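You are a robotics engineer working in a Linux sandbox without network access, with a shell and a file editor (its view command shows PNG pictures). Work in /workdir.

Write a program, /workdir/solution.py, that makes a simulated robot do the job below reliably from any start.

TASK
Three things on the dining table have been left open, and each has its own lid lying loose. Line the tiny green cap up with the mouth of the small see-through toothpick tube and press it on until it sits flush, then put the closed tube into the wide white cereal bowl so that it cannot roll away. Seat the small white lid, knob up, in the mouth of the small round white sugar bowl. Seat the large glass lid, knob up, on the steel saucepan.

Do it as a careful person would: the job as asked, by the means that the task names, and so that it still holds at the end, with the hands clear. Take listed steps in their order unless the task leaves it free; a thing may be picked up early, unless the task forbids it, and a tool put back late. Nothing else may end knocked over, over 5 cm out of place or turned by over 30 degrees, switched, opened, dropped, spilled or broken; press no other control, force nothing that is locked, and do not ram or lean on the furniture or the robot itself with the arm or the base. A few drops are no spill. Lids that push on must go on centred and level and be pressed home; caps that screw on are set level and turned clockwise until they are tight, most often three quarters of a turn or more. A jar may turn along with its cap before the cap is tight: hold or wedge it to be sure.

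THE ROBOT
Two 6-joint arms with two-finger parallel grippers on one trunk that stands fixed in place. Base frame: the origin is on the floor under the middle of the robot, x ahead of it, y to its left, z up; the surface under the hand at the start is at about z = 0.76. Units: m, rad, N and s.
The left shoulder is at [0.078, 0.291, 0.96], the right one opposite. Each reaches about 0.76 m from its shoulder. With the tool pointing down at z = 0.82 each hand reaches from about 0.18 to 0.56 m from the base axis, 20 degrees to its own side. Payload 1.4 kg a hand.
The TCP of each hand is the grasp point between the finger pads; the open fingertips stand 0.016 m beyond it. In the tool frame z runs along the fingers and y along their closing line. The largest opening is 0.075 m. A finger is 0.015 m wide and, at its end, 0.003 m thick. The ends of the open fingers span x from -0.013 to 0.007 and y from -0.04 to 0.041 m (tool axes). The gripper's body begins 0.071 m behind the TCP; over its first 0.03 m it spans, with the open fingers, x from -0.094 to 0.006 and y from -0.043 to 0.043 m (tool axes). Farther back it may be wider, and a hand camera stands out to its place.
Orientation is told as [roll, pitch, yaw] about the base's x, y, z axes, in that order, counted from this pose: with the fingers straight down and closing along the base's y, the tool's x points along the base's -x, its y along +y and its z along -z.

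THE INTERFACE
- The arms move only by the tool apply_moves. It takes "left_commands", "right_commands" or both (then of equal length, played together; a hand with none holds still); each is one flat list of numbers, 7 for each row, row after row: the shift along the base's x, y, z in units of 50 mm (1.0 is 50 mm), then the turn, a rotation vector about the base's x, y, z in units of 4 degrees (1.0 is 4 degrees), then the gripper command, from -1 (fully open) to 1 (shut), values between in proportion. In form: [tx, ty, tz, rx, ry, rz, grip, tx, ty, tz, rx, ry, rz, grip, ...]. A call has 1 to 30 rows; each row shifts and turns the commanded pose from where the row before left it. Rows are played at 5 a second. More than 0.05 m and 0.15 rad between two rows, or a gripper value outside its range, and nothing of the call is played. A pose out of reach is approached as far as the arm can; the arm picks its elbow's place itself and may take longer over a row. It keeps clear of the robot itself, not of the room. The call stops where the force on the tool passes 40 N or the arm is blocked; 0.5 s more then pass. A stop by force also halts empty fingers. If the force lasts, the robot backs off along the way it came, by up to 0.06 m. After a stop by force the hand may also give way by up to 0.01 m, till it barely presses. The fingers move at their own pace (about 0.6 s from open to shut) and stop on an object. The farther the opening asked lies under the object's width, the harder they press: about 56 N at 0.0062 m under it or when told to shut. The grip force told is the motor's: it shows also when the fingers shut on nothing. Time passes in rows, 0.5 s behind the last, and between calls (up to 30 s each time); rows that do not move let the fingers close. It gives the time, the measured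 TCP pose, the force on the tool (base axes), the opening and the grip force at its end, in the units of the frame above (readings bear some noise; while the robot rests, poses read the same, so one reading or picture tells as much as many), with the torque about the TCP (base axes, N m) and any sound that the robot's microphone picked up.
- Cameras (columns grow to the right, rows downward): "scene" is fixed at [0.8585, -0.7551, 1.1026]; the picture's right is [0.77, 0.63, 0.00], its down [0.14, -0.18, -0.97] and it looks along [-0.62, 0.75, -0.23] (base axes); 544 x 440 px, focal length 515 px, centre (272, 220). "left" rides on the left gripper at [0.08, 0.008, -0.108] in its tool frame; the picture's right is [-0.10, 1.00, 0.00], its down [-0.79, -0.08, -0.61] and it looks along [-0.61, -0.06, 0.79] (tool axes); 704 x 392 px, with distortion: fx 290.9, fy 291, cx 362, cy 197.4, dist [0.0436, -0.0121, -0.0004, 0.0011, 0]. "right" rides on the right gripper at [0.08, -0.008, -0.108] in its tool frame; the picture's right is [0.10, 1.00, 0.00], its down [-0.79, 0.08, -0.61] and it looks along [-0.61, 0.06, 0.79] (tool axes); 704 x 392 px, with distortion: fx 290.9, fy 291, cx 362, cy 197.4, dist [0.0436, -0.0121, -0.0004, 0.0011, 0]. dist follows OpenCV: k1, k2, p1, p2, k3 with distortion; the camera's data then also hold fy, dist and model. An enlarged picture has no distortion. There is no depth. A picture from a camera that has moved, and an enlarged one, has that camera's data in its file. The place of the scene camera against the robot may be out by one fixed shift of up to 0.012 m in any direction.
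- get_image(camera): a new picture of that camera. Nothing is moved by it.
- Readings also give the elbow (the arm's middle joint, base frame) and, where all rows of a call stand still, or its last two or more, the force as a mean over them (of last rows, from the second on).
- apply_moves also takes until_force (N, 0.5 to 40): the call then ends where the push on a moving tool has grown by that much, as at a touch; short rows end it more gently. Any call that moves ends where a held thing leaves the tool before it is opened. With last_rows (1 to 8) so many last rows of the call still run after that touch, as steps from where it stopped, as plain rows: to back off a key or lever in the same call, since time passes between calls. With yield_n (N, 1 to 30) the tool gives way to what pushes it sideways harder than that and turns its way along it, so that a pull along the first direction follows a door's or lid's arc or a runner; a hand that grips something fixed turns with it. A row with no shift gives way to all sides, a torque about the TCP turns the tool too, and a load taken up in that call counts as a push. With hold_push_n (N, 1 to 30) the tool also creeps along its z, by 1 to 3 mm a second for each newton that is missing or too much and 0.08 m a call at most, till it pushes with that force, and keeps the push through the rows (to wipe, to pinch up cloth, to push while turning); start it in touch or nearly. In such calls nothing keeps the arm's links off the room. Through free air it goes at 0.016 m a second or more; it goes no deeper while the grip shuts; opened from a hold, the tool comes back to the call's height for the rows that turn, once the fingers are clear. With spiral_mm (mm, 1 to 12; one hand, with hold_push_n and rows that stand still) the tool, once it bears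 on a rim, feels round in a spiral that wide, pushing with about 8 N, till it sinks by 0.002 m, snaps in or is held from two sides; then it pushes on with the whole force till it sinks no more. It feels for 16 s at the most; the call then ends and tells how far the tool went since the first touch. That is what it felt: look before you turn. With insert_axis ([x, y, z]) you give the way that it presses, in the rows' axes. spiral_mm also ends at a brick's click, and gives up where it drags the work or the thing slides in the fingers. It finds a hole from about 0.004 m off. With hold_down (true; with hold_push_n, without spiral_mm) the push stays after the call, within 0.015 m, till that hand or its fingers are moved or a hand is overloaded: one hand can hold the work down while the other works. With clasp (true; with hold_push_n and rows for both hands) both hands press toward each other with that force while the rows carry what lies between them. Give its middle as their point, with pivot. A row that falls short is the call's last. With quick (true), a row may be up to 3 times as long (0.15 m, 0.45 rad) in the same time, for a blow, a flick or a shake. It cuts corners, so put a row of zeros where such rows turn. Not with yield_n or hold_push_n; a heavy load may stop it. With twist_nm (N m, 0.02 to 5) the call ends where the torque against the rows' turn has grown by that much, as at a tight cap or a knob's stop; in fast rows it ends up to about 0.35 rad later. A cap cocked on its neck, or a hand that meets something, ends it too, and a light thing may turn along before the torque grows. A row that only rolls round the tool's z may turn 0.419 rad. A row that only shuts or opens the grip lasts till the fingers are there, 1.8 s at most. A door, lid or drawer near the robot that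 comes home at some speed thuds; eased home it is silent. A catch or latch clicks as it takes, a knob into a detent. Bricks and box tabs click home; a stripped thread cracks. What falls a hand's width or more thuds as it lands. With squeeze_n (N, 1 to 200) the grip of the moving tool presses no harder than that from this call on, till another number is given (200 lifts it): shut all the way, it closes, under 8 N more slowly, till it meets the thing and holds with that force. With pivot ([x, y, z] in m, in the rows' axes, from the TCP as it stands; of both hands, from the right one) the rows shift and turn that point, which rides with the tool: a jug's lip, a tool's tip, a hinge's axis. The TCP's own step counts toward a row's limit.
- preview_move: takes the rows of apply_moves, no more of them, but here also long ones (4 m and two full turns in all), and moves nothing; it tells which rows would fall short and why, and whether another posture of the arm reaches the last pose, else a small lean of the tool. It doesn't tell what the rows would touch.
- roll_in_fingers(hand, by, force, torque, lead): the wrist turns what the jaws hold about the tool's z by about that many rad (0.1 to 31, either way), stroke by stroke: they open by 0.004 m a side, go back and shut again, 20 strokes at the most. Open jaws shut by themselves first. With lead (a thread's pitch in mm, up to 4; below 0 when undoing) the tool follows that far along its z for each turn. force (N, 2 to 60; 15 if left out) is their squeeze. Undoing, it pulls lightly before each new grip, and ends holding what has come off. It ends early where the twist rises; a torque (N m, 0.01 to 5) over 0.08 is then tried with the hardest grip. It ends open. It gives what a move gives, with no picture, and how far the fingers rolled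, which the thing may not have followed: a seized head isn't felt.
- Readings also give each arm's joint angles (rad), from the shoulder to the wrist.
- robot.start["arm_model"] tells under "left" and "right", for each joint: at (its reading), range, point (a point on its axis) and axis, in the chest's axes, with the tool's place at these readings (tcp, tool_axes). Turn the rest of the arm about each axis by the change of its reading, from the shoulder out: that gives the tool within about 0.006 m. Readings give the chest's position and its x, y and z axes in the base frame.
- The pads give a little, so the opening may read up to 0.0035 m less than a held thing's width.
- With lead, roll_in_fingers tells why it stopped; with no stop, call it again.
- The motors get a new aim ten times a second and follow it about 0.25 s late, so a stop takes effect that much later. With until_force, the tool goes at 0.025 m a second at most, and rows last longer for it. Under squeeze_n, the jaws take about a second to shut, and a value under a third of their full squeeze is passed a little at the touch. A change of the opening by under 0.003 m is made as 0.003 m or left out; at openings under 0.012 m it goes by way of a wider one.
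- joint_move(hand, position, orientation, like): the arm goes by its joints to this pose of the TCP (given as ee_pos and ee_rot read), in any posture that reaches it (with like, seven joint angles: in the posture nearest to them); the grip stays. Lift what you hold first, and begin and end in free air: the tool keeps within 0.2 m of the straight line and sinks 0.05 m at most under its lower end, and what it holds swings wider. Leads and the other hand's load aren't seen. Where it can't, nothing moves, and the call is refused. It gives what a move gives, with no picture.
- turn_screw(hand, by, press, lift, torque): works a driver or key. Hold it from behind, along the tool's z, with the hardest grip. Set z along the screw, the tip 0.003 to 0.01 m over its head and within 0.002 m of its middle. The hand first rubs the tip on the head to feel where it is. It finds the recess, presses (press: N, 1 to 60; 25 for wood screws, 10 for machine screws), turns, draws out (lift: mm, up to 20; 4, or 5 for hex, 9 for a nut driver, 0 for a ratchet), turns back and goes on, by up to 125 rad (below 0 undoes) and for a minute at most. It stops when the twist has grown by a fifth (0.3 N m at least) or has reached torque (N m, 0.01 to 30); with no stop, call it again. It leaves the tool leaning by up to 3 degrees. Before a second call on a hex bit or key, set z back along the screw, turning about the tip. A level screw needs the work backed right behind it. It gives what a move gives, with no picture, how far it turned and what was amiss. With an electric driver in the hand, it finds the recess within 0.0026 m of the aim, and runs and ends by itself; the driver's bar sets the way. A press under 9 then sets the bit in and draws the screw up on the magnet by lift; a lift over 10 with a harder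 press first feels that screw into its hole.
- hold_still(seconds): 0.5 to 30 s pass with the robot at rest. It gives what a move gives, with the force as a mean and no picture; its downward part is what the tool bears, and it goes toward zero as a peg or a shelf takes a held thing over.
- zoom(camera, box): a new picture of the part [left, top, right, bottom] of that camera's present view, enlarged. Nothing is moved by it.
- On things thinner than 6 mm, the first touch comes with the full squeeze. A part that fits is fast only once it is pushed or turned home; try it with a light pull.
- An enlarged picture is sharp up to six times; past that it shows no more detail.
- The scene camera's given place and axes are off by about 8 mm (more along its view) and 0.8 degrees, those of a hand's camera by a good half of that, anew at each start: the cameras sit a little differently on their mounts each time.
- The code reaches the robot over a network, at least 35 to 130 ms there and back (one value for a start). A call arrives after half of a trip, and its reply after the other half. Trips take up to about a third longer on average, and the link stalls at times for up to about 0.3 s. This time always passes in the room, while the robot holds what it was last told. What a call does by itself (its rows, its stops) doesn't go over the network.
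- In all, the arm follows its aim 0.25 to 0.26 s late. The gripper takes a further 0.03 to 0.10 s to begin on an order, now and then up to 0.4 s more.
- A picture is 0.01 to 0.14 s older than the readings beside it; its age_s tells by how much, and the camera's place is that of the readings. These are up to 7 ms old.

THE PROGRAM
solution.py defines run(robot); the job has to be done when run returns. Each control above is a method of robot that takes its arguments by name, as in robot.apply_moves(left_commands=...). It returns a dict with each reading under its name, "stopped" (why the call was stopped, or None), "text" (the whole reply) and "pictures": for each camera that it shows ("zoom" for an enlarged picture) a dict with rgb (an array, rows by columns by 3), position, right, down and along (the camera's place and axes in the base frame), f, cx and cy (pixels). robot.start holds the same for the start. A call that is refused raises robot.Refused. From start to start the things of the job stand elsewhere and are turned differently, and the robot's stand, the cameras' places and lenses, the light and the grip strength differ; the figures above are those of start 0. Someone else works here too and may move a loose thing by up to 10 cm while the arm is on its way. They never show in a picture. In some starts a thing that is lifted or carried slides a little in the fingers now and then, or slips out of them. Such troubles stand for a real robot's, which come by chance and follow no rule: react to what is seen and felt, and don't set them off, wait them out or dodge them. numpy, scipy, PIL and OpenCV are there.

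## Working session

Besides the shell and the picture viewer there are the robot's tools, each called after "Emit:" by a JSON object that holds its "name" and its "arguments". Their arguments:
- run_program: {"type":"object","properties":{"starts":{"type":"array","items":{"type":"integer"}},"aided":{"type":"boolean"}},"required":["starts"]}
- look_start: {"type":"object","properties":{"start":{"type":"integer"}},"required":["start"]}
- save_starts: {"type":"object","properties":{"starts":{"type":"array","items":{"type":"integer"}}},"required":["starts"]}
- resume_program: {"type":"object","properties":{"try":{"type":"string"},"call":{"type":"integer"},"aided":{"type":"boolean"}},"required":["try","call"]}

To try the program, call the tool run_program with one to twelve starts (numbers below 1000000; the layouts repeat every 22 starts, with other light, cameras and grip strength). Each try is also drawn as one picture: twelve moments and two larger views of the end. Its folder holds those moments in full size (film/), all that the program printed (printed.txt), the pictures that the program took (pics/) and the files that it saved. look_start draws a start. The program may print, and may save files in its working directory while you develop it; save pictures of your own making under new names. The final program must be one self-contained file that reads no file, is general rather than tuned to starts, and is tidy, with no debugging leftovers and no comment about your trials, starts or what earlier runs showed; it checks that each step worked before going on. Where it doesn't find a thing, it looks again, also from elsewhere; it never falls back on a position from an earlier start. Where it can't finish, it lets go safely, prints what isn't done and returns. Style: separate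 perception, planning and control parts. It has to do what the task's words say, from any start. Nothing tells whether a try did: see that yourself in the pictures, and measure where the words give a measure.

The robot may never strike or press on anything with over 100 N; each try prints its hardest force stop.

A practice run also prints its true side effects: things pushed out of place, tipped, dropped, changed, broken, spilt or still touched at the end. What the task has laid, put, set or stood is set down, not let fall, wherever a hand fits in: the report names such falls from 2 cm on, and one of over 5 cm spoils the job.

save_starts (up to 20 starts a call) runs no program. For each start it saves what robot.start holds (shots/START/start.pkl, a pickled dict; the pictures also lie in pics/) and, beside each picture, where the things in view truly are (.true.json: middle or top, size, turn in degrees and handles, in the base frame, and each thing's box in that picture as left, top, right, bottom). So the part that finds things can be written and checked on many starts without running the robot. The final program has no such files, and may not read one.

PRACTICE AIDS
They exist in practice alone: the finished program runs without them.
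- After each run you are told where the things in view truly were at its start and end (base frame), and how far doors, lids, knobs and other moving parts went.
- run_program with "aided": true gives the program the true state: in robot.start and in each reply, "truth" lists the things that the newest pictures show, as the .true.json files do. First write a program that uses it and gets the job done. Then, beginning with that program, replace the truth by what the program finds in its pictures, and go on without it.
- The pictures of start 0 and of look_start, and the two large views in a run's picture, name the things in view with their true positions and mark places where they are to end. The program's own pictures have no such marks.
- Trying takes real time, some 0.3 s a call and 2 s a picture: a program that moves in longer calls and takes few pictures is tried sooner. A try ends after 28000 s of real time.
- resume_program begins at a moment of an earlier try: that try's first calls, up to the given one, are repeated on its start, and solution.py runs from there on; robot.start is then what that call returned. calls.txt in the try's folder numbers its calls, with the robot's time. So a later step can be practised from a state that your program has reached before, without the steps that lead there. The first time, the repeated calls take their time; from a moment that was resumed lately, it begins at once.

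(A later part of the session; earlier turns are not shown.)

Emit:
{"name": "run_program", "arguments": {"starts": [200,201,202,203,204,205,206,207,208,209,210,211]}}

```text
start 200: the program ran to its end; ended at 323 s after 172 calls; force stops 0; side effects: none; picture: runs/029_start200/film.png
truly, at the start (base frame, m): sugar bowl lid middle [0.391, -0.123, 0.778], turned 54.0 degrees; sugar bowl middle [0.625, -0.208, 0.792], turned 174.0 degrees; toothpick tube middle [0.475, 0.049, 0.77], turned 90.0 degrees; cereal bowl middle [0.58, 0.04, 0.794], turned 90.0 degrees; saucepan lid middle [0.297, 0.252, 0.789], turned -171.0 degrees; saucepan middle [0.58, 0.363, 0.809], turned 90.0 degrees; lid middle [0.45, 0.14, 0.769], turned 90.0 degrees; lid middle [0.55, -0.705, 0.997], turned 90.0 degrees; orange flask middle [0.55, -0.705, 0.884], turned 90.0 degrees
truly, at the end (base frame, m): sugar bowl lid middle [0.625, -0.208, 0.836], turned -21.0 degrees; sugar bowl middle [0.625, -0.208, 0.792], turned 174.0 degrees; toothpick tube middle [0.581, 0.041, 0.779], turned 49.0 degrees; cereal bowl middle [0.58, 0.04, 0.794], turned 90.0 degrees; saucepan lid middle [0.579, 0.281, 0.876], turned 121.0 degrees; saucepan middle [0.58, 0.363, 0.809], turned 90.0 degrees; lid middle [0.566, 0.055, 0.779], turned 49.0 degrees
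All done.

start 201: the program ran to its end; ended at 319 s after 166 calls; force stops 0; side effects: none; picture: runs/029_start201/film.png
truly, at the start (base frame, m): sugar bowl lid middle [0.513, -0.09, 0.778], turned -104.0 degrees; sugar bowl middle [0.702, -0.194, 0.792], turned 102.0 degrees; toothpick tube middle [0.575, -0.001, 0.77], turned 90.0 degrees; cereal bowl middle [0.68, -0.01, 0.794], turned 90.0 degrees; saucepan lid middle [0.422, 0.258, 0.789], turned 86.0 degrees; saucepan middle [0.68, 0.313, 0.809], turned 90.0 degrees; lid middle [0.55, 0.09, 0.769], turned 90.0 degrees
truly, at the end (base frame, m): sugar bowl lid middle [0.701, -0.195, 0.836], turned -149.0 degrees; sugar bowl middle [0.7, -0.195, 0.792], turned 100.0 degrees; toothpick tube middle [0.683, -0.008, 0.779], turned 68.0 degrees; cereal bowl middle [0.68, -0.01, 0.794], turned 90.0 degrees; saucepan lid middle [0.681, 0.23, 0.876], turned 131.0 degrees; saucepan middle [0.68, 0.313, 0.809], turned 90.0 degrees
All done.

start 202: the program ran to its end; ended at 310 s after 165 calls; force stops 0; side effects: none; picture: runs/029_start202/film.png
truly, at the start (base frame, m): sugar bowl lid middle [0.483, -0.141, 0.778], turned -162.0 degrees; sugar bowl middle [0.613, -0.265, 0.792], turned -174.0 degrees; toothpick tube middle [0.525, -0.001, 0.77], turned 90.0 degrees; cereal bowl middle [0.63, -0.01, 0.794], turned 90.0 degrees; saucepan lid middle [0.417, 0.307, 0.789], turned -95.0 degrees; saucepan middle [0.63, 0.313, 0.809], turned 90.0 degrees; lid middle [0.5, 0.09, 0.769], turned 90.0 degrees; lid middle [0.6, -0.755, 0.997], turned 90.0 degrees
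truly, at the end (base frame, m): sugar bowl lid middle [0.613, -0.264, 0.836], turned -146.0 degrees; sugar bowl middle [0.613, -0.265, 0.792], turned -174.0 degrees; toothpick tube middle [0.629, -0.009, 0.779], turned 63.0 degrees; cereal bowl middle [0.63, -0.01, 0.794], turned 90.0 degrees; saucepan lid middle [0.631, 0.23, 0.875], turned -163.0 degrees; saucepan middle [0.63, 0.313, 0.809], turned 90.0 degrees
All done.

start 203: the program ran to its end; ended at 388 s after 171 calls; force stops 0; side effects: none; picture: runs/029_start203/film.png
truly, at the start (base frame, m): sugar bowl lid middle [0.437, -0.338, 0.778], turned 15.0 degrees; sugar bowl middle [0.661, -0.392, 0.792], turned -10.0 degrees; toothpick tube middle [0.525, -0.101, 0.77], turned 90.0 degrees; cereal bowl middle [0.648, -0.099, 0.794], turned -180.0 degrees; saucepan lid middle [0.372, 0.094, 0.789], turned 180.0 degrees; saucepan middle [0.63, 0.213, 0.809], turned 90.0 degrees; lid middle [0.5, -0.01, 0.769], turned 90.0 degrees
truly, at the end (base frame, m): sugar bowl lid middle [0.662, -0.391, 0.836], turned -37.0 degrees; sugar bowl middle [0.661, -0.391, 0.792], turned -11.0 degrees; toothpick tube middle [0.649, -0.092, 0.779], turned -174.0 degrees; cereal bowl middle [0.648, -0.099, 0.794], turned -180.0 degrees; saucepan lid middle [0.631, 0.13, 0.875], turned 136.0 degrees; saucepan middle [0.63, 0.213, 0.809], turned 90.0 degrees
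All done.

start 204: the program ran to its end; ended at 329 s after 177 calls; force stops 0; side effects: none; picture: runs/029_start204/film.png
truly, at the start (base frame, m): sugar bowl lid middle [0.35, -0.129, 0.778], turned 102.0 degrees; sugar bowl middle [0.563, -0.239, 0.792], turned 132.0 degrees; toothpick tube middle [0.475, 0.049, 0.77], turned 90.0 degrees; cereal bowl middle [0.58, 0.04, 0.794], turned 90.0 degrees; saucepan lid middle [0.332, 0.264, 0.789], turned -6.0 degrees; saucepan middle [0.58, 0.363, 0.809], turned 90.0 degrees; lid middle [0.45, 0.14, 0.769], turned 90.0 degrees; lid middle [0.55, -0.705, 0.997], turned 90.0 degrees; orange flask middle [0.55, -0.705, 0.884], turned 90.0 degrees
truly, at the end (base frame, m): sugar bowl lid middle [0.564, -0.239, 0.836], turned 34.0 degrees; sugar bowl middle [0.563, -0.239, 0.792], turned 132.0 degrees; toothpick tube middle [0.588, 0.036, 0.793], turned 94.0 degrees; cereal bowl middle [0.58, 0.04, 0.794], turned 90.0 degrees; saucepan lid middle [0.58, 0.279, 0.876], turned 64.0 degrees; saucepan middle [0.58, 0.363, 0.809], turned 90.0 degrees; lid middle [0.588, 0.036, 0.813], turned 88.0 degrees; lid middle [0.55, -0.705, 0.997], turned 90.0 degrees
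Trouble: the glass lid slipped out of the fingers
All done.

start 205: the program ran to its end; ended at 311 s after 168 calls; force stops 0; side effects: none; picture: runs/029_start205/film.png
truly, at the start (base frame, m): sugar bowl lid middle [0.418, -0.12, 0.778], turned 4.0 degrees; sugar bowl middle [0.651, -0.185, 0.792], turned 134.0 degrees; toothpick tube middle [0.525, 0.049, 0.77], turned 90.0 degrees; cereal bowl middle [0.63, 0.04, 0.794], turned 90.0 degrees; saucepan lid middle [0.379, 0.284, 0.789], turned 104.0 degrees; saucepan middle [0.63, 0.363, 0.809], turned 90.0 degrees; lid middle [0.5, 0.14, 0.769], turned 90.0 degrees; lid middle [0.6, -0.705, 0.997], turned 90.0 degrees; orange flask middle [0.6, -0.705, 0.884], turned 90.0 degrees
truly, at the end (base frame, m): sugar bowl lid middle [0.652, -0.185, 0.836], turned -64.0 degrees; sugar bowl middle [0.651, -0.185, 0.792], turned 135.0 degrees; toothpick tube middle [0.629, 0.035, 0.779], turned 59.0 degrees; cereal bowl middle [0.63, 0.04, 0.794], turned 89.0 degrees; saucepan lid middle [0.631, 0.28, 0.875], turned 161.0 degrees; saucepan middle [0.63, 0.363, 0.809], turned 90.0 degrees
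All done.

start 206: the program ran to its end; ended at 338 s after 185 calls; force stops 0; side effects: none; picture: runs/029_start206/film.png
truly, at the start (base frame, m): sugar bowl lid middle [0.457, -0.198, 0.778], turned -171.0 degrees; sugar bowl middle [0.667, -0.328, 0.792], turned 10.0 degrees; toothpick tube middle [0.525, -0.101, 0.77], turned 90.0 degrees; cereal bowl middle [0.638, -0.113, 0.794], turned -90.0 degrees; saucepan lid middle [0.381, 0.18, 0.789], turned 112.0 degrees; saucepan middle [0.63, 0.213, 0.809], turned 90.0 degrees; lid middle [0.5, -0.01, 0.769], turned 90.0 degrees
truly, at the end (base frame, m): sugar bowl lid middle [0.667, -0.327, 0.836], turned -134.0 degrees; sugar bowl middle [0.667, -0.327, 0.792], turned 10.0 degrees; toothpick tube middle [0.64, -0.109, 0.779], turned 54.0 degrees; cereal bowl middle [0.638, -0.113, 0.794], turned -90.0 degrees; saucepan lid middle [0.63, 0.13, 0.875], turned 172.0 degrees; saucepan middle [0.63, 0.213, 0.809], turned 90.0 degrees; lid middle [0.623, -0.096, 0.779], turned 53.0 degrees
All done.

start 207: the program ran to its end; ended at 395 s after 215 calls; force stops 0; side effects: none; picture: runs/029_start207/film.png
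truly, at the start (base frame, m): sugar bowl lid middle [0.494, -0.305, 0.778], turned 127.0 degrees; sugar bowl middle [0.619, -0.325, 0.792], turned 108.0 degrees; toothpick tube middle [0.525, -0.051, 0.77], turned 90.0 degrees; cereal bowl middle [0.655, -0.083, 0.794], turned -81.0 degrees; saucepan lid middle [0.363, 0.161, 0.789], turned 78.0 degrees; saucepan middle [0.63, 0.263, 0.809], turned 90.0 degrees; lid middle [0.5, 0.04, 0.769], turned 90.0 degrees
truly, at the end (base frame, m): sugar bowl lid middle [0.62, -0.326, 0.836], turned 156.0 degrees; sugar bowl middle [0.619, -0.325, 0.792], turned 109.0 degrees; toothpick tube middle [0.657, -0.086, 0.779], turned 56.0 degrees; cereal bowl middle [0.655, -0.083, 0.794], turned -81.0 degrees; saucepan lid middle [0.628, 0.18, 0.876], turned 146.0 degrees; saucepan middle [0.63, 0.263, 0.809], turned 90.0 degrees
Trouble: stopped in row 2 (right hand): the held thing left the tool; the commanded pose is now the measured one
Trouble: the sugar lid doesn't sit right
All done.

start 208: the program ran to its end; ended at 291 s after 165 calls; force stops 0; side effects: none; picture: runs/029_start208/film.png
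truly, at the start (base frame, m): sugar bowl lid middle [0.404, -0.082, 0.778], turned 28.0 degrees; sugar bowl middle [0.605, -0.079, 0.792], turned -4.0 degrees; toothpick tube middle [0.475, 0.099, 0.77], turned 90.0 degrees; cereal bowl middle [0.611, 0.101, 0.794], turned -92.0 degrees; saucepan lid middle [0.35, 0.395, 0.789], turned 69.0 degrees; saucepan middle [0.58, 0.413, 0.809], turned 90.0 degrees; lid middle [0.45, 0.19, 0.769], turned 90.0 degrees; orange flask middle [0.55, -0.655, 0.884], turned 90.0 degrees
truly, at the end (base frame, m): sugar bowl lid middle [0.606, -0.079, 0.836], turned 66.0 degrees; sugar bowl middle [0.605, -0.079, 0.792], turned -4.0 degrees; toothpick tube middle [0.617, 0.097, 0.779], turned 60.0 degrees; cereal bowl middle [0.611, 0.101, 0.794], turned -92.0 degrees; saucepan lid middle [0.579, 0.331, 0.876], turned 114.0 degrees; saucepan middle [0.58, 0.413, 0.809], turned 90.0 degrees; lid middle [0.55, -0.655, 0.997], turned 90.0 degrees; orange flask middle [0.55, -0.655, 0.884], turned 90.0 degrees; lid middle [0.6, 0.107, 0.779], turned 59.0 degrees
All done.

start 209: the program ran to its end; ended at 330 s after 169 calls; force stops 0; side effects: none; picture: runs/029_start209/film.png
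truly, at the start (base frame, m): sugar bowl lid middle [0.494, -0.134, 0.778], turned -119.0 degrees; sugar bowl middle [0.636, -0.258, 0.792], turned -56.0 degrees; toothpick tube middle [0.575, -0.001, 0.77], turned 90.0 degrees; cereal bowl middle [0.699, -0.014, 0.794], turned 180.0 degrees; saucepan lid middle [0.403, 0.117, 0.789], turned 79.0 degrees; saucepan middle [0.68, 0.313, 0.809], turned 90.0 degrees; lid middle [0.55, 0.09, 0.769], turned 90.0 degrees
truly, at the end (base frame, m): sugar bowl lid middle [0.637, -0.259, 0.836], turned -148.0 degrees; sugar bowl middle [0.636, -0.258, 0.792], turned -56.0 degrees; toothpick tube middle [0.7, -0.013, 0.779], turned 62.0 degrees; cereal bowl middle [0.699, -0.014, 0.794], turned 180.0 degrees; saucepan lid middle [0.681, 0.23, 0.875], turned 146.0 degrees; saucepan middle [0.68, 0.313, 0.809], turned 90.0 degrees
All done.

start 210: the program ran to its end; ended at 315 s after 172 calls; force stops 0; side effects: none; picture: runs/029_start210/film.png
truly, at the start (base frame, m): sugar bowl lid middle [0.457, -0.342, 0.778], turned -39.0 degrees; sugar bowl middle [0.659, -0.267, 0.792], turned 82.0 degrees; toothpick tube middle [0.475, -0.101, 0.77], turned 90.0 degrees; cereal bowl middle [0.596, -0.091, 0.794], turned -179.0 degrees; saucepan lid middle [0.323, 0.184, 0.789], turned -147.0 degrees; saucepan middle [0.58, 0.213, 0.809], turned 90.0 degrees; lid middle [0.45, -0.01, 0.769], turned 90.0 degrees
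truly, at the end (base frame, m): sugar bowl lid middle [0.66, -0.268, 0.836], turned 15.0 degrees; sugar bowl middle [0.659, -0.267, 0.792], turned 82.0 degrees; toothpick tube middle [0.598, -0.093, 0.779], turned 67.0 degrees; cereal bowl middle [0.596, -0.091, 0.794], turned -179.0 degrees; saucepan lid middle [0.578, 0.13, 0.876], turned 164.0 degrees; saucepan middle [0.58, 0.213, 0.809], turned 90.0 degrees; lid middle [0.579, -0.084, 0.779], turned 67.0 degrees
Trouble: the glass lid slipped out of the fingers
All done.

start 211: the program ran to its end; ended at 299 s after 164 calls; force stops 0; side effects: none; picture: runs/029_start211/film.png
truly, at the start (base frame, m): sugar bowl lid middle [0.393, -0.291, 0.778], turned 173.0 degrees; sugar bowl middle [0.556, -0.285, 0.792], turned 123.0 degrees; toothpick tube middle [0.425, -0.101, 0.77], turned 90.0 degrees; cereal bowl middle [0.53, -0.11, 0.794], turned 90.0 degrees; saucepan lid middle [0.252, 0.089, 0.789], turned -175.0 degrees; saucepan middle [0.53, 0.213, 0.809], turned 90.0 degrees; lid middle [0.4, -0.01, 0.769], turned 90.0 degrees
truly, at the end (base frame, m): sugar bowl lid middle [0.557, -0.284, 0.836], turned -130.0 degrees; sugar bowl middle [0.556, -0.285, 0.792], turned 123.0 degrees; toothpick tube middle [0.53, -0.112, 0.779], turned 80.0 degrees; cereal bowl middle [0.53, -0.11, 0.794], turned 90.0 degrees; saucepan lid middle [0.53, 0.131, 0.876], turned -93.0 degrees; saucepan middle [0.53, 0.213, 0.809], turned 90.0 degrees; lid middle [0.51, -0.108, 0.779], turned 80.0 degrees
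All done.
```

```bash
cd /workdir && wc -l /tmp/fuzz.txt; grep -c Traceback /tmp/fuzz.txt; tail -5 /tmp/fuzz.txt | cut -c1-200; ./sm 029; cat lg
```

```text
30 /tmp/fuzz.txt
0
126 rate0.3 calls99 slips0 5s 0 troubles; All done.
127 rate1.0 calls131 slips0 11s 4 troubles; All done.
128 rate2.0 calls169 slips1 11s 8 troubles; All done.
129 rate1.0 calls162 slips0 11s 7 troubles; All done.
122 rate2.0 calls290 slips1 117s 20 troubles; Not done: the cap isn't pressed on; the closed tube isn't in its place at the cereal bowl
029_start200 [172 316.6] END pics 62 cpu 99 hooks:1/4 gap:0.0007 
029_start201 [166 316.7] END pics 66 cpu 119 hooks:1/4 gap:0.0006 
029_start202 [165 304.5] END pics 67 cpu 104 hooks:1/6 gap:0.0009 
029_start203 [171 383.1] END pics 67 cpu 179 hooks:1/4 gap:0.0007 
029_start204 [177 323.5] END pics 67 cpu 99 hooks:1/4 gap:0.0003 
[135 244.6] !! TROUBLE in seat_lid the glass lid slipped out of the fingers
029_start205 [168 308.6] END pics 62 cpu 104 hooks:1/5 gap:0.0010 
029_start206 [185 335.1] END pics 72 cpu 105 hooks:1/8 gap:0.0007 
029_start207 [215 389.7] END pics 81 cpu 125 hooks:1/4 gap:0.0008 
[99 194.8] !! TROUBLE in close_in stopped in row 2 (right hand): the held thing left the tool; the commanded pose is now the measu
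[136 261.7] == seated sugar lid False [6.6 -2.1 4.1] 10.5
[136 261.7] !! TROUBLE in seat_lid the sugar lid doesn't sit right
[136 261.7] == seated sugar lid False [6.6 -2.1 4.1] 10.5
029_start208 [165 286.2] END pics 63 cpu 96 hooks:1/4 gap:0.0006 
029_start209 [169 324.2] END pics 64 cpu 113 hooks:1/4 gap:0.0007 
029_start210 [172 311.6] END pics 69 cpu 95 hooks:1/4 gap:0.0007 
[133 240.9] !! TROUBLE in seat_lid the glass lid slipped out of the fingers
029_start211 [164 297.1] END pics 61 cpu 82 hooks:1/4 gap:0.0005 
#!/bin/bash
# lg run [grep pattern] [width] [from call] [to call]: condensed log
d=$(ls -d /workdir/runs/*$1 2>/dev/null | tail -1); [ -z "$d" ] && d=$(ls -d /workdir/runs/*$1* | tail -1)
sed -e "s/\[\"[a-z]* joints allow[^\"]*\"\]//" -e 's/  */ /g' -e 's/\[ /[/g' -e 's/-0\. /0 /g' -e 's/\.\([] ]\)/\1/g' $d/log.txt | awk -v a=${4:-0} -v b=${5:-9999} '{n=substr($1,2)+0} n>=a&&n<=b' | grep -E "${2:-.}" | cut -c1-${3:-200}
```

```bash
cd /workdir && grep -n "press_home" runs/029_start204/log.txt | head; awk '/>> press_home/{f=1} />> seat_lid/{f=0} f' runs/029_start204/log.txt | cut -c1-190 | head -70
```

```text
115:[ 56 107.7] >> press_home
[ 56 107.7] >> press_home
[ 57 107.7]    preview_move   ['every row is in reach']
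[ 58 112.7]    mv l9 [427  70 812] F[ 1 10  3] o21.4 r9 [428  22 804] F[  2 -10  -4] o19.7   ['heard: snap']
[ 59 114.8]    mv l8 [428  72 811] F[0 1 0] o21.4 r8 [430  20 802] F[-4 -2 -1] o19.7   
[ 59 114.8] == press_together left right -> None 
[ 60 116.3]    mv r3 [432  22 806] F[-3 -2 -1] o41.5   
[ 61 118.5]    mv r8 [444 -26 852] F[-1  1 -2] o41.5    off [ 1.7 -1.3  0.7] 0.6
[ 62 118.5] == cap_gap left closed tube -> 0.0003 
[ 62 118.5] #62 gapfits [0.9  0.85 0.85 0.85 0.85 0.85] [35.9, 35.9, 35.9, 35.9, 35.9]
[ 62 118.5] >> locate closed tube cereal bowl
[ 62 118.5] == bedding left T[17  0 52]z[-0.35  0.   -0.94] -> T[580  56 825]z[ 0.49 -0.42 -0.77] 
[ 62 118.5] == bedding left T[17  0 52]z[-0.35  0.   -0.94] -> T[580  56 825]z[ 0.49 -0.42 -0.77] 
[ 63 126.2]    mv r28 [ 320 -330 1021] F[4 0 3] o41.5    off [-0.3  0.5  1.4] 0.7
[ 64 132.9]    mv l30 [572  47 901] F[1 0 2] o21.4    off [-0.1 -0.9  3.7] 0.4
[ 65 133.9]    mv l2 [572  47 901] F[0 0 2] o21.4   
[ 66 133.9] #63 track l cereal bowl OK f291 q[0.98 0.98] c0.40 in [1.3 2.5 0.4] 0.3 at [589  48 794]
[ 66 133.9] #64 track l sugar bowl OK f291 q[0.69 0.69] c1.00 in [-2.8  3.4  3. ] 0.4 at [ 575 -224  793]
[ 67 133.9] #65 track l closed tube OK f768 q[0.83 0.83] c0.74 in [ 0.  0. -0.] 0.3 at [588  47 875] ax [-0.24  0.22  0.94]
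[ 68 133.9] #66 track l cereal bowl OK f597 q[0.93 0.93] c0.42 in [ 0.4 -1.4 -1. ] 0.1 at [589  49 794]
[ 68 133.9] == bedding left T[17  0 52]z[-0.35  0.   -0.94] -> T[578  54 825]z[ 0.58 -0.28 -0.77] 
[ 69 138.5]    mv l11 [569  47 836] F[0 1 2] o21.4    off [-2.   1.   0.3] 0.3
[ 70 139.5]    mv l2 [570  47 829] F[-1  2  2] o21.4    off [-1.   0.5 -3.8] 0.4
[ 71 140.9]    mv l4 [572  46 827] F[0 1 3] o21.4    off [ 0.5 -0.1  2.6] 0.4
[ 72 142.3]    mv l4 [570  46 820] F[-7  4  1] o21.4    off [-0.7  0.1 -0.8] 0.3
[ 73 143.5]    mv l3 [572  46 820] F[ 1 -1  0] o21.4   
[ 73 143.5] == lower left T[578  54 825]z[ 0.58 -0.28 -0.77] -> False 
[ 73 143.5] >> let_go left 0.0360 0.0080 0.1745
[ 74 144.9]    mv l3 [571  46 820] F[-1  1  0] o35.4   
[ 75 147.6]    mv l10 [560  51 912] F[ 0  1 -3] o35.4    off [-1.8  0.9 -4.3] 0.6
[ 75 147.6] >> locate closed tube
[ 75 147.6] >> look_at closed tube 0.2600 closed tube
[ 75 147.6] == viewpoint left [0.59  0.048 0.778] -> T[532  89 895]z[ 0.19 -0.28 -0.94] 
[ 76 149.4]    mv l3 [561  51 915] F[ 0  1 -2] o74.5   
[ 77 153.3]    mv l16 [524  80 898] F[ 7 -3  2] o74.5    off [-0.7 -1.2  1.4] 0.4
[ 78 153.3] #67 track l cereal bowl OK f291 q[0.92 0.92] c0.93 in [ 1.9  0.1 -0.7] 0.0 at [589  49 794]
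[ 78 153.3] #68 track l saucepan OK f291 q[0.63 0.61] c0.24 in [ 0.8 -0.2  0.4] 0.3 at [586 288 805] 3.5s
[ 78 153.3] #69 track l sugar bowl OK f291 q[0.72] c1.00 in [-0.1  1.9  1.6] 0.1 at [ 578 -227  793]
[ 79 153.3] #70 propose l closed tube OK f1162 q[0.81] c0.89  at [597  44 794] 1.9s
[ 79 153.3] #71 _accept l closed tube OK f1162 q[0.81] c0.89  at [598  44 793] ax [ 0. -0.  1.]
```

```bash
cd /workdir && ./lg 029_start207 . 190 86 150 | grep -v "track . \(cereal\|saucepan\|glass\)" | head -120
```

```text
[86 177.3] mv r3 [465 -333 870] F[-1 1 1] o41.5 
[87 178.9] mv r5 [471 -327 829] F[0 -1 2] o41.5 off [-2.5 -0.9 -1.6] 0.1
[88 178.9] #77 track r sugar lid OK f849 q[0.72 0.3 ] c1.00 in [3.2 0.1 -0.7] 0.1 at [488 -311 778]
[89 180.6] mv r3 [477 -317 814] F[-5 0 1] o41.5 off [-2.7 0.7 -1.4] 0.4
[90 180.6] #78 track r sugar lid OK f781 q[0.7 0.7] c0.93 in [0.5 0.2 -0.5] 0.0 at [488 -311 778]
[91 182.1] mv r3 [486 -314 808] F[-4 0 0] o41.5 off [0.4 -0.8 1.4] 0.4
[92 183.1] mv r2 [487 -314 806] F[-4 1 0] o41.5 off [1 0 0.3] 0.2
[93 183.1] #79 track r sugar lid OK f726 q[0.68 0.68] c0.91 in [0.9 -0.1 -0.4] 0.1 at [488 -311 778] 3.0s
[94 187.3] mv r2 [482 -313 804] F[0 -1 1] o41.5 off [-2.7 0.4 -2.4] 0.6
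[95 188.3] mv r2 [484 -314 804] F[-4 1 0] o41.5 off [-1.4 -0.8 -1.4] 0.5
[96 189.5] mv r3 [486 -312 807] F[1 0 -2] o41.5 off [0.7 1.1 1.2] 0.5
[97 190.7] mv r3 [487 -315 807] F[-3 0 1] o41.5 off [0.9 -1.5 0.9] 0.3
[98 193.3] mv r3 [487 -314 806] F[-3 1 1] o0.0 {'squeeze_n': 30} stopped in row 2 (right hand): the held thing left the tool; the commanded pose is now the measured one 
[99 194.8] hold_still {'seconds': 1.0} 
[99 194.8] !! TROUBLE in close_in stopped in row 2 (right hand): the held thing left the tool; the commanded pose is now the measured one
[99 194.8] >> seat_lid sugar lid sugar bowl
[99 194.8] >> locate sugar lid sugar bowl
[99 194.8] >> locate sugar lid
[99 194.8] >> pick sugar lid [left,right] 
[99 194.8] >> locate sugar lid
[100 197.0] mv r3 [487 -314 806] F[0 0 0] o75.0 
[101 203.7] mv r30 [462 -285 872] F[0 0 1] o75.0 off [-2.3 -0.1 -0.3] 0.3
[102 204.5] mv r1 [462 -285 872] F[0 0 2] o75.0 
[103 204.5] #80 track r sugar bowl OK f291 q[0.7 0.7] c0.73 in [3.1 -0.3 -9.1] 0.6 at [611 -323 792] 1.5s
[103 204.5] #81 track r sugar lid MISS f291 q[0.2 0.14] c1.00 2.7s
[103 204.5] #82 propose r sugar lid OK f291 q[0.86] c1.00 at [518 -280 778]
[103 204.5] #83 _accept r sugar lid OK f291 q[0.86] c1.00 at [517 -279 778]
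[104 204.5] #84 track r sugar lid OK f916 q[0.79] c1.00 in [-0.2 0.1 0 ] 0.1 at [517 -279 778]
[104 204.5] >> locate sugar lid
[105 214.4] mv r17 [488 -257 874] F[1 -1 2] o75.0 off [0.2 2.1 0.5] 0.3
[106 214.4] #86 track r sugar bowl OK f291 q[0.72] c1.00 in [-0.3 1.5 -0.3] 0.3 at [614 -327 793]
[106 214.4] #87 track r sugar lid OK f291 q[0.83] c1.00 in [-1 -0.2 0 ] 0.0 at [520 -283 778]
[107 214.4] #88 track r sugar lid OK f943 q[0.81 0.81] c1.00 in [0 0.1 -1 ] 0.1 at [519 -282 778]
[107 214.4] >> close_in right sugar lid T[17 0 34]z[-0.57 0 -0.82] T[512 -276 798]z[0.5 -0.29 -0.82]
[108 217.9] mv r3 [486 -257 872] F[1 0 1] o41.0 
[109 219.5] mv r5 [498 -265 832] F[0 1 2] o41.0 off [-0.5 1.6 0.8] 0.4
[110 219.5] #89 track r sugar lid OK f828 q[0.74 0.3 ] c1.00 in [-2.8 -0.3 -0.7] 0.0 at [517 -285 778]
[111 221.1] mv r3 [506 -274 816] F[-5 0 1] o41.0 off [-0.8 0.9 -0.4] 0.2
[112 221.1] #90 track r sugar lid OK f765 q[0.71 0.68] c0.94 in [0.1 -0.1 -0.5] 0.0 at [517 -284 778]
[113 222.7] mv r3 [512 -277 807] F[-4 -1 0] o41.0 off [-0.1 1 0.4] 0.0
[114 222.7] #91 track r sugar lid OK f721 q[0.71 0.71] c0.91 in [0.1 -0.1 -0.4] 0.0 at [517 -284 778]
[115 225.2] mv r3 [515 -276 808] F[-4 0 1] o18.4 {'squeeze_n': 30} 
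[116 227.1] mv r6 [515 -276 836] F[0 0 -4] o18.4 off [0.2 0.5 -0.4] 0.2
[117 227.1] #92 track r sugar lid OK f713 q[0.69 0.51] c0.78 in [-0.7 -1.7 -1 ] 0.8 at [519 -282 806] ax [0 0 1]
[117 227.1] >> locate sugar bowl
[118 231.5] mv r17 [607 -322 905] F[-5 1 -1] o18.4 off [-0.4 0.6 2.3] 0.4
[119 231.5] #94 track r sugar bowl OK f291 q[0.61 0.61] c0.45 in [-2.3 1.2 -1.5] 0.2 at [613 -328 793] 2.5s
[120 231.5] #95 track r sugar lid OK f568 q[0.74 0.74] c0.78 in [0 -0.1 -0.4] 0.0 at [611 -324 874] ax [0 0 1]
[120 231.5] #96 track r sugar bowl OK f568 q[0.59 0.59] c0.46 in [-0.1 0.2 -0.4] 0.1 at [613 -328 793] 1.7s
[121 237.5] mv r3 [608 -326 897] F[1 1 2] o18.4 off [1.3 0.5 3.8] 0.7
[122 237.5] #97 track r sugar lid OK f568 q[0.71] c0.78 in [0 0 -0.1] 0.0 at [612 -328 865] ax [-0.01 0 1 ]
[122 237.5] #98 track r sugar bowl OK f568 q[0.64 0.64] c0.51 in [-0.4 -0.4 -0.5] 0.0 at [612 -328 793] 3.2s
[123 242.2] mv r3 [606 -327 884] F[2 1 0] o18.4 off [-0.3 -0.6 -1.4] 0.4
[124 242.2] #99 track r sugar lid OK f568 q[0.71] c0.78 in [0 0 -0.1] 0.0 at [610 -329 853] ax [0 0 1]
[124 242.2] #100 track r sugar bowl OK f568 q[0.62 0.62] c0.50 in [-0.3 -0.3 -0.2] 0.0 at [612 -328 793] 2.6s
[125 246.0] mv r2 [606 -327 880] F[0 0 1] o18.4 off [-0.8 -0.6 -0.4] 0.2
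[126 247.2] mv r3 [606 -325 875] F[-2 0 0] o18.4 off [-0.8 1.4 -1.3] 0.5
[127 248.4] mv r3 [608 -328 875] F[1 0 1] o18.4 off [1.1 -1.9 2.1] 0.5
[128 249.8] mv r4 [612 -325 873] F[-1 1 2] o18.4 off [5.1 0.8 4.4] 1.6
[129 251.2] mv r4 [612 -328 872] F[1 0 3] o18.4 off [5.4 -2 7.6] 1.7
[130 252.8] mv r5 [613 -327 873] F[0 0 0] o18.4 
[130 252.8] == lower right T[605 -328 857]z[0.58 0 -0.81] -> True 
[130 252.8] >> let_go right 0.0404 0.0040 0.0698
[131 254.2] mv r3 [614 -327 873] F[2 0 1] o40.4 
[132 256.3] mv r8 [581 -328 946] F[0 1 -3] o40.4 off [-0.4 -0.5 -1.4] 0.2
[132 256.3] >> look_at sugar lid 0.2390
[132 256.3] == viewpoint right [0.616 -0.329 0.842] -> T[554 -319 941]z[0.34 -0.02 -0.94] 
[133 258.1] mv r3 [582 -328 948] F[-2 1 -3] o75.0 
[134 261.7] mv r15 [555 -318 950] F[-9 0 -3] o75.0 off [-0.5 -0.4 -0.2] 0.4
[135 261.7] #102 track r sugar bowl OK f291 q[0.8] c0.64 in [1 1.1 0.8] 0.3 at [613 -327 793]
[135 261.7] #103 track r sugar lid OK f291 q[0.81 0.81] c1.00 in [1 -1 1.2] 6.6 at [616 -329 840] ax [-0.14 0.05 0.99]
[136 261.7] #104 track r sugar lid OK f1072 q[0.81 0.81] c1.00 in [0.3 -0.8 0 ] 2.1 at [616 -328 840] ax [-0.17 0.07 0.98]
[136 261.7] == seated sugar lid False [6.6 -2.1 4.1] 10.5
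[136 261.7] !! TROUBLE in seat_lid the sugar lid doesn't sit right
[136 261.7] >> seat_lid sugar lid sugar bowl
[136 261.7] >> locate sugar lid sugar bowl
[136 261.7] == seated sugar lid False [6.6 -2.1 4.1] 10.5
[136 261.7] >> locate sugar lid
[136 261.7] >> pick sugar lid [left,right] 
[136 261.7] >> locate sugar lid
[137 267.2] mv r15 [575 -308 929] F[5 0 0] o75.0 off [0.2 0.1 0.1] 0.4
[138 267.2] #105 track r sugar bowl OK f291 q[0.58 0.57] c0.27 in [2.4 0 -1.2] 0.2 at [612 -328 793] 2.7s
[138 267.2] #106 track r sugar lid OK f291 q[0.74 0.74] c0.65 in [1.2 -0.9 -1.1] 0.1 at [616 -329 839] ax [-0.17 0.07 0.98]
[139 267.2] #107 track r sugar lid OK f1003 q[0.73] c0.67 in [0 0.2 -1 ] 0.2 at [615 -328 840] ax [-0.17 0.07 0.98]
[139 267.2] >> close_in right sugar lid T[17 0 34]z[-0.57 0 -0.82] T[607 -325 858]z[0.66 -0.28 -0.7 ]
[140 272.9] mv r3 [575 -308 930] F[5 0 0] o41.0 
[141 274.5] mv r5 [586 -311 886] F[-4 0 0] o41.0 off [-2 0.5 -3.3] 0.4
[142 274.5] #108 track r sugar lid OK f829 q[0.79 0.26] c0.64 in [-2.3 -0.7 -1.1] 0.2 at [614 -328 840] ax [-0.16 0.08 0.98]
[143 276.1] mv r3 [601 -320 878] F[-3 0 0] o41.0 off [2.8 -1.2 1.3] 0.6
[144 276.1] #109 track r sugar lid OK f731 q[0.73 0.73] c0.63 in [0.3 0 -0.6] 0.0 at [614 -328 840] ax [-0.16 0.08 0.98]
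[145 277.6] mv r3 [604 -321 868] F[-4 1 0] o41.0 off [-2.6 -0.1 -0.7] 0.5
[146 278.6] mv r2 [607 -322 870] F[-2 0 1] o41.0 off [1 -0.6 0.8] 0.3
[147 278.6] #110 track r sugar lid OK f700 q[0.76 0.76] c0.55 in [-0.3 -0.5 -0.5] 0.1 at [613 -328 840] ax [-0.16 0.08 0.98]
[148 280.0] mv r2 [606 -320 869] F[3 1 -1] o41.0 off [0.4 1 1 ] 0.1
[149 281.0] mv r2 [606 -322 870] F[6 1 -1] o41.0 off [0.3 -1 1.3] 0.1
[150 282.2] mv r3 [605 -320 866] F[1 0 2] o41.0 off [-0.9 0.8 -2.5] 0.2
```

```bash
cd /workdir && cat src/a_geo.py src/b_models.py
```

```text
"""Cap the toothpick tube and lay it in the cereal bowl, then lid the sugar bowl and the saucepan.

Parts: geometry, models, perception, planning, control, and the job itself.
"""
import contextlib
import functools
import itertools
import re
from collections import namedtuple

import cv2
import numpy as np
from scipy.spatial import ConvexHull
from scipy.spatial.transform import Rotation

# ---------------------------------------------------------------------------------------------------------------------
# Geometry
# ---------------------------------------------------------------------------------------------------------------------

MM = 0.001
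DEG = np.pi / 180
UP = np.array([0.0, 0.0, 1.0])
TOOL_DOWN = np.diag([-1.0, 1.0, -1.0])


def unit(v):
    v = np.asarray(v, float)
    return v / np.maximum(np.linalg.norm(v, axis=-1, keepdims=True), 1e-12)


def angle_between(a, b):
    return np.arccos(np.clip(unit(a) @ unit(b), -1, 1))


def level_distance(a, b):
    return np.linalg.norm(a[:2] - b[:2])


def heading_of(v):
    return np.arctan2(v[1], v[0])


def level_direction(heading):
    return np.array([np.cos(heading), np.sin(heading), 0.0])


def rotation(vector):
    return cv2.Rodrigues(np.array(vector, float))[0]


def rotvec(matrix):
    return Rotation.from_matrix(matrix).as_rotvec()


def turn_onto(a, b):
    """The shortest rotation that takes direction a to direction b."""
    return rotation(unit(np.cross(a, b)) * angle_between(a, b))


def pose(R, p):
    T = np.eye(4)
    T[:3, :3], T[:3, 3] = R, p
    return T


def inverse(T):
    return pose(T[:3, :3].T, -T[:3, :3].T @ T[:3, 3])


def apply(T, points):
    return np.asarray(points, float) @ T[:3, :3].T + T[:3, 3]


def shifted(T, shift):
    return pose(T[:3, :3], T[:3, 3] + shift)


def ahead(T, distance):
    """Poses moved along their own z."""
    return T @ pose(np.eye(3), UP * distance)


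def raised(T, height):
    return pose(np.eye(3), UP * height) @ T


def carried(poses, points):
    """The points as each of the poses places them."""
    return points @ np.swapaxes(poses[..., :3, :3], -1, -2) + poses[..., None, :3, 3]


def turned(T, R, about):
    return pose(R, about - R @ about) @ T


def twist_pose(twist):
    return pose(rotation(twist[3:]), twist[:3])


def pose_twist(T):
    return np.r_[T[:3, 3], rotvec(T[:3, :3])]


def difference(goal, T):
    """Shift and rotation vector, in base axes, that lead from T to goal."""
    return np.r_[goal[:3, 3] - T[:3, 3], rotvec(goal[:3, :3] @ T[:3, :3].T)]


def advanced(T, step):
    return pose(rotation(step[3:]) @ T[:3, :3], T[:3, 3] + step[:3])


def adjoint(T):
    """Maps a twist in the frame T to the same twist in the outer frame."""
    A = np.zeros((6, 6))
    A[:3, :3] = A[3:, 3:] = T[:3, :3]
    A[:3, 3:] = np.cross(T[:3, 3], T[:3, :3].T).T
    return A


def along_axis(position, axis=UP):
    """A pose at `position` whose z runs along `axis`."""
    z = unit(axis)
    x = unit(np.cross([0, 1, 0] if abs(z[1]) < 0.9 else [1, 0, 0], z))
    return pose(np.column_stack([x, np.cross(z, x), z]), position)


def tool_axes(heading, tilt, spin=0.0):
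    """A tool that leans by `tilt` from straight down toward `heading`, turned by `spin` about its fingers."""
    return rotation([0, 0, heading]) @ rotation([0, -tilt, 0]) @ rotation([0, 0, spin]) @ TOOL_DOWN


# ---------------------------------------------------------------------------------------------------------------------
# Models of the things and of the robot
# ---------------------------------------------------------------------------------------------------------------------

TABLE = 0.76
PLATE = np.array(list(itertools.product((-0.13, 0.16), (-0.45, 0.45), (0.78, 0.858))))  # on which the arms stand
VESSEL_FLOOR = 7.5 * MM
VESSELS = ("cereal bowl", "sugar bowl", "saucepan")
SEATS = {"sugar lid": 57.9 * MM, "glass lid": 83 * MM}  # how high a seated lid's foot is over its vessel's
LINE = "line"


class Shape:
    """A solid of revolution about z, from its half section (r, z in mm, counter-clockwise from the foot's middle).
    Corners marked LINE show from every side; the others show only in the outline."""

    GRID = 0.5 * MM

    def __init__(self, section):
        self.rz = np.array([corner[:2] for corner in section], float) * MM
        self.lines = np.array([len(corner) > 2 for corner in section])
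        self.radius, self.height = self.rz.max(axis=0)
        self.size = np.hypot(self.radius, self.height / 2)
        self.middle = np.array([0, 0, self.height / 2])
        self.step = np.diff(self.rz, axis=0)
        self.normal = unit(self.step[:, ::-1] * [1, -1])
        self.border = 0.04
        cells = np.ceil(np.array([self.height + 2 * self.border, self.radius + self.border]) / self.GRID).astype(int)
        free = np.ones(cells, np.uint8)
        cv2.fillPoly(free, [np.round((self.rz + [0, self.border]) / self.GRID * 16).astype(np.int32)], 0, shift=4)
        self.gaps = cv2.distanceTransform(free, cv2.DIST_L2, 5) * self.GRID

    def gap(self, points):
        """Distance of points (in the shape's frame) from the solid: 0 inside, and at most about `border`."""
        column = np.hypot(points[..., 0], points[..., 1]) / self.GRID + 0.5
        row = (points[..., 2] + self.border) / self.GRID + 0.5
        rows, columns = self.gaps.shape
        return self.gaps[np.clip(row, 0, rows - 1).astype(int), np.minimum(column, columns - 1).astype(int)]

    def hides(self, points, eye):
        """Which points have the solid between them and the eye (all in the shape's frame)."""
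        rays = unit(eye - points)
        nearest = ((self.middle - points) * rays).sum(1)
        reach = np.clip(nearest[:, None] + np.linspace(-self.size, self.size, 90), MM, None)
        return (self.gap(points[:, None] + reach[..., None] * rays[:, None]) == 0).any(axis=1)

    def resting_height(self, R):
        """How high the middle is when the shape lies on a flat top, turned by R."""
        return np.max(self.rz[:, 0] * np.hypot(R[0, 2], R[1, 2]) + (self.middle[2] - self.rz[:, 1]) * R[2, 2])

    def surface(self, spacing=0.012):
        """Points spread over the solid's corners."""
        rings = []
        for r, z in self.rz:
            theta = np.linspace(0, 2 * np.pi, int(2 * np.pi * r / spacing) + 1, endpoint=False)
            rings.append(np.column_stack([r * np.cos(theta), r * np.sin(theta), np.full(len(theta), z)]))
        return np.vstack(rings)

    def contour(self, eye, count):
        """Points and tangents of the lines seen from `eye`, about `count` to the widest ring (in the shape's frame)."""
        spacing = 2 * np.pi * self.radius / count
        level = ((self.normal * self.rz[:-1]).sum(1) - self.normal[:, 1] * eye[2]) / (np.hypot(eye[0], eye[1]) + 1e-9)
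        parts = []
        for i in range(1, len(self.rz) - 1):
            n = max(8, int(2 * np.pi * self.rz[i, 0] / spacing))
            theta = (np.arange(n) + 0.5) * 2 * np.pi / n
            before, after = (self.normal[k, 0] * np.cos(theta) > level[k] for k in (i - 1, i))
            convex = self.step[i - 1, 0] * self.step[i, 1] > self.step[i - 1, 1] * self.step[i, 0]
            theta = theta[before | after if self.lines[i] else (before != after) & convex]
            parts.append(np.column_stack([np.full(len(theta), i), theta, np.zeros(len(theta))]))
        for i in np.nonzero(np.abs(level) < np.abs(self.normal[:, 0]))[0]:
            n = int(round(np.linalg.norm(self.step[i]) / spacing))
            for theta in np.arccos(level[i] / self.normal[i, 0]) * np.array([1, -1]):
                parts.append(np.column_stack([i + (np.arange(n) + 0.5) / max(n, 1), np.full(n, theta), np.ones(n)]))
        place, theta, flank = np.vstack(parts).T
        i, flank, theta = place.astype(int), flank[:, None] > 0, theta + heading_of(eye)
        out = np.column_stack([np.cos(theta), np.sin(theta), np.zeros(len(theta))])

        def spatial(rz):
            return rz[:, :1] * out + rz[:, 1:] * UP

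        points = spatial(self.rz[i] + (place - i)[:, None] * self.step[i])
        tangents = np.where(flank, unit(spatial(self.step[i])), np.cross(UP, out))
        outward = spatial(np.where(flank, self.normal[i], unit(self.normal[i] + self.normal[i - 1])))
        seen = ~self.hides(points + 3 * self.GRID * outward, eye)
        return points[seen], tangents[seen]


class GlassShape(Shape):
    """A see-through solid, of which only some parts show or hide anything."""

    def __init__(self, section, *parts):
        super().__init__(section)
        self.parts = [Shape(part) for part in parts]

    def hides(self, points, eye):
        return np.any([part.hides(points, eye) for part in self.parts], axis=0)

    def contour(self, eye, count):
        lines = []
        for part in self.parts:
            points, tangents = part.contour(eye, count * (part.radius / self.radius) ** 0.5)
            seen = ~np.any([other.hides(points, eye) for other in self.parts if other is not part], axis=0)
            lines.append((points[seen], tangents[seen]))
        return map(np.vstack, zip(*lines))


# What is known of a kind of thing beforehand: its shape; the ways it can rest on the table; a disc in it (r, z in mm)
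# with the range of its darker parts' lightness against the table's; for a small thing, the Lab colour by which it
# stands out; and its weight (N).
Kind = namedtuple("Kind", "shape rests tone colour weight", defaults=(None, None, 0.0))

UPRIGHT = [np.eye(3)]
LYING = [along_axis(np.zeros(3), level_direction(heading * DEG))[:3, :3] for heading in range(0, 360, 15)]
GREEN, BEIGE = np.array([0, -0.2, 0]), np.array([0, 0, 0.4])
TUBE_BODY = [(0, 0), (10.55, 0, LINE), (10.55, 15.1), (10.9, 15.15, LINE), (10.9, 34.35, LINE), (10.55, 34.4),
             (10.55, 35.4)]
CAP_HOME = 35.6 * MM
LID_RING = [(79.6, 1.5), (79.6, 9.8), (89, 10.2), (89.3, 12, LINE), (81.6, 14.7, LINE)]
LID_KNOB = [(11.9, 32.8, LINE), (9.3, 43.5), (16.7, 45.4), (20, 49.4), (20.5, 53.4), (18.6, 57.3), (10, 58.1), (0, 58)]

KINDS = {
    "cereal bowl": Kind(Shape([
        (0, 0), (33.5, 0), (33.8, 6.2), (45.2, 13.5), (57.5, 25), (67.5, 40.8), (73, 56.8), (74.4, 66.2), (73.7, 68.1),
        (72.6, 68.2), (71.5, 67), (69.6, 57), (63.7, 42), (53.7, 27.2), (41.8, 16.2), (25, 8), (0, 7.3)]),
        UPRIGHT, (62, 66, 0.48, 9)),
    "saucepan": Kind(Shape([
        (0, 0), (79, 0), (84.2, 3.7), (84.6, 12.4), (84.4, 84.3), (88.8, 88.1), (89, 89.5), (88.7, 90.2, LINE),
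        (83.4, 85.3, LINE), (82.5, 8.2), (76, 4), (0, 4)]),
        UPRIGHT, (75, 88, 0, 0.65)),
    "glass lid": Kind(GlassShape(
        [(0, 0)] + LID_RING + [(61, 23.1), (35.4, 30)] + LID_KNOB,
        [(79.3, 1.5)] + LID_RING + [(79, 11.5), (79, 1.5, LINE), (79.3, 1.5)],
        [(0, 32.8)] + LID_KNOB),
        UPRIGHT, (19, 56, 0, 0.45), weight=3.0),
    "sugar bowl": Kind(Shape([
        (0, 0), (28.7, 0), (29.9, 2.9), (31, 6.5), (37.8, 15), (43, 24.8), (44.5, 33.6), (42.4, 44.3), (38.1, 56.5),
        (37.7, 59), (39, 61.5), (38.6, 63.8), (37.1, 65), (35.5, 64.6), (34.5, 62.4), (34.8, 57.2), (40.9, 34.2),
        (27.9, 10.1), (0, 8.1)]),
        UPRIGHT, (40, 36, 0.33, 9)),
    "sugar lid": Kind(Shape([
        (0, 0), (33, 0), (33.2, 7.1), (38.6, 7.1), (39, 8.7), (38.1, 10.1), (29.9, 14.1), (19.9, 17.9), (7.9, 20.6),
        (5.2, 23.3), (5.3, 26.1), (8.9, 27.8), (9.8, 30.9), (8.6, 34.2), (5.4, 35.9), (0, 36.1)]),
        UPRIGHT, (30, 14, 0.45, 9), weight=0.7),
    "cap": Kind(Shape([
        (0, 16), (9.1, 16), (9.1, 0, LINE), (11.2, 0, LINE), (11.2, 17.05), (10.65, 17.75, LINE), (0, 17.75)]),
        UPRIGHT + [TOOL_DOWN] + LYING, colour=GREEN),
    "tube": Kind(Shape(
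        TUBE_BODY + [(9.05, 35.4, LINE), (9.05, 49.5, LINE), (7.75, 49.5, LINE), (7.75, 36), (0, 36)]),
        LYING + UPRIGHT + [TOOL_DOWN], colour=BEIGE),
    "closed tube": Kind(Shape(
        TUBE_BODY + [(11.2, 35.6, LINE), (11.2, 52.65), (10.65, 53.35, LINE), (0, 53.35)]),
        LYING + UPRIGHT + [TOOL_DOWN], colour=GREEN),
}


class Gripper:
    """The hand's parts as convex hulls in the tool frame."""

    # A finger by levels (mm): z, its near and far edge in x, and its thickness. It takes more room than it shows.
    FINGER = [(16, 5.5, -2, 3), (0, 6, -11, 5), (-20, 6, -23, 11), (-38, 6, -39, 19), (-54, 6, -64, 24),
              (-71, 6, -94, 24)]
    FINGER_BULK = [(16, 5.5, -11, 3), (0, 6, -25, 6), (-20, 6, -44, 14), (-38, 6, -62, 21), (-54, 6, -77, 24),
                   (-71, 6, -94, 24)]
    # The body, the rail, the motor and the camera, each by its spans in x, y and z (mm).
    BLOCKS = [((-94, 6), (-45, 45), (-101, -71)), ((-8, 6), (-38, 38), (-71, -62)),
              ((-78, -10), (-36, 36), (-205, -101)), ((-10, 98), (-24, 24), (-126, -94))]
    WIDEST = 0.075

    @staticmethod
    def tips(opening):
        """The fingers' ends as the hand's own camera sees them."""
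        return np.array([[5.4 * MM, side * (opening / 2 + 1.8 * MM), 16 * MM] for side in (-1, 1)])

    @classmethod
    def hulls(cls, opening, bulk=False):
        finger = cls.FINGER_BULK if bulk else cls.FINGER
        fingers = [[[x, side * (opening / 2 / MM + y), z]
                    for z, near, far, thickness in levels for x in (near, far) for y in (0, thickness)]
                   for side in (1, -1) for levels in zip(finger, finger[1:])]
        return [np.array(hull) * MM for hull in fingers + [list(itertools.product(*block)) for block in cls.BLOCKS]]

    @classmethod
    def surface(cls, opening):
        """Points along the edges of all parts."""
        return cls._surface(round(opening, 3))

    @classmethod
    @functools.lru_cache
    def _surface(cls, opening):
        points = np.vstack([a + np.linspace(0, 1, 5)[:, None] * (b - a)
                            for hull in cls.hulls(opening, bulk=True) for a, b in itertools.combinations(hull, 2)])
        return points[np.unique(np.round(points / 0.005), axis=0, return_index=True)[1]]

    @classmethod
    def gap(cls, points, opening):
        """About how far points in the tool frame lie off the hand; negative inside it."""
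        planes = [ConvexHull(hull).equations for hull in cls.hulls(opening, bulk=True)]
        return np.min([(points @ hull[:, :3].T + hull[:, 3]).max(axis=-1) for hull in planes], axis=0)


class Kinematics:
    """One arm's joints, with the link sizes read from the robot's own arm model."""

    MOVING = [0, 1, 3, 4, 5, 6]

    def __init__(self, model, chest):
        self.points = np.array(model["point"])[self.MOVING] + chest
        self.axes = unit(np.array(model["axis"])[self.MOVING])
        self.home = np.array(model["at"])[self.MOVING]
        self.limits = np.array(model["range"])[self.MOVING]
        base, shoulder, elbow, pitch, swing, _ = self.points
        self.base, self.height = base[:2], shoulder[2]
        self.offset = np.linalg.norm(shoulder[:2] - self.base)
        self.signs = np.sign(self.axes[[0, 5], 2] * [1, -np.array(model["tool_axes"])[2, 2]])
        self.upper, self.fore = np.linalg.norm(elbow - shoulder), np.linalg.norm(pitch - elbow)
        self.crank = self.home[2] - angle_between(elbow - shoulder, pitch - elbow)
        wrist = swing + self.axes[4] * ((pitch - swing) @ self.axes[4])
        self.link = np.linalg.norm(wrist - pitch)
        self.home_tool = pose(np.array(model["tool_axes"]).T, model["tcp"] + chest)
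        self.wrist = apply(inverse(self.home_tool), wrist)

    def chain(self, q):
        """The hand's motion from the model's posture to the joint angles q, and each joint's twist there."""
        motion, twists = np.eye(4), []
        for point, axis, angle in zip(self.points, self.axes, q - self.home):
            point, axis = apply(motion, point), motion[:3, :3] @ axis
            twists.append(np.r_[np.cross(point, axis), axis])
            motion = turned(motion, rotation(axis * angle), point)
        return motion, np.array(twists).T

    def tool(self, q):
        return self.chain(q)[0] @ self.home_tool

    def within_reach(self, T):
        """The tool pose T or, where the arm can't get there, the one at which its joints come to their ends."""
        q = self.joints(T)[0]
        bent = q + np.array([0, -0.5, 1, -0.5, 0, 0]) * max(self.crank + 0.1 - q[2], 0)
        kept = np.clip(bent, self.limits[:, 0] + 0.025, self.limits[:, 1] - 0.025)
        return T if np.array_equal(kept, q) else self.tool(kept)

    def sweep(self, start, goal, count=12):
        """Tool poses from `start` to `goal` as the joints turn evenly."""
        first, last = (np.clip(self.joints(T)[0], *self.limits.T) for T in (start, goal))
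        return [self.tool(q) for q in np.linspace(first, last, count + 1)[1:-1]] + [goal]

    def joints(self, T):
        """Joint angles for tool poses (one or a stack), and how much farther the arm could stretch (m)."""
        x, y, z, position = (T[..., :3, k] for k in range(4))
        wrist = position + T[..., :3, :3] @ self.wrist
        radial = wrist[..., :2] - self.base
        out = unit(radial)
        pitch = np.arctan2((z[..., :2] * out).sum(-1), z[..., 2]) % (2 * np.pi)
        swing = np.arcsin(np.clip(z[..., 1] * out[..., 0] - z[..., 0] * out[..., 1], -1, 1))
        normal = np.concatenate([-np.cos(pitch)[..., None] * out, np.sin(pitch)[..., None]], axis=-1)
        roll = np.arctan2((y * normal).sum(-1), -(x * normal).sum(-1))
        r = np.linalg.norm(radial, axis=-1) - self.offset - self.link * np.sin(pitch)
        h = wrist[..., 2] - self.height - self.link * np.cos(pitch)
        span = np.hypot(r, h)
        bend = np.arccos(np.clip((span ** 2 - self.upper ** 2 - self.fore ** 2) / (2 * self.upper * self.fore), -1, 1))
        shoulder = np.arctan2(r, h) - np.arctan2(self.fore * np.sin(bend), self.upper + self.fore * np.cos(bend))
        elbow = bend + self.crank
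        q = [np.arctan2(out[..., 1], out[..., 0]) * self.signs[0], shoulder, elbow, pitch - shoulder - elbow,
             np.pi / 2 - swing * self.signs[0], -roll * self.signs[1]]
        return np.stack(q, axis=-1), self.upper + self.fore - span

    def margin(self, T, offsets):
        """How far (rad) the nearest joint is from its stop or the elbow from full stretch; negative out of reach."""
        q, spare = self.joints(T)
        q = q - offsets
        room = np.minimum(q - self.limits[:, 0], self.limits[:, 1] - q).min(axis=-1) - 0.08
        return np.minimum(room, q[..., 2] - self.crank - 0.2) + 10 * np.minimum(spare, 0)
```

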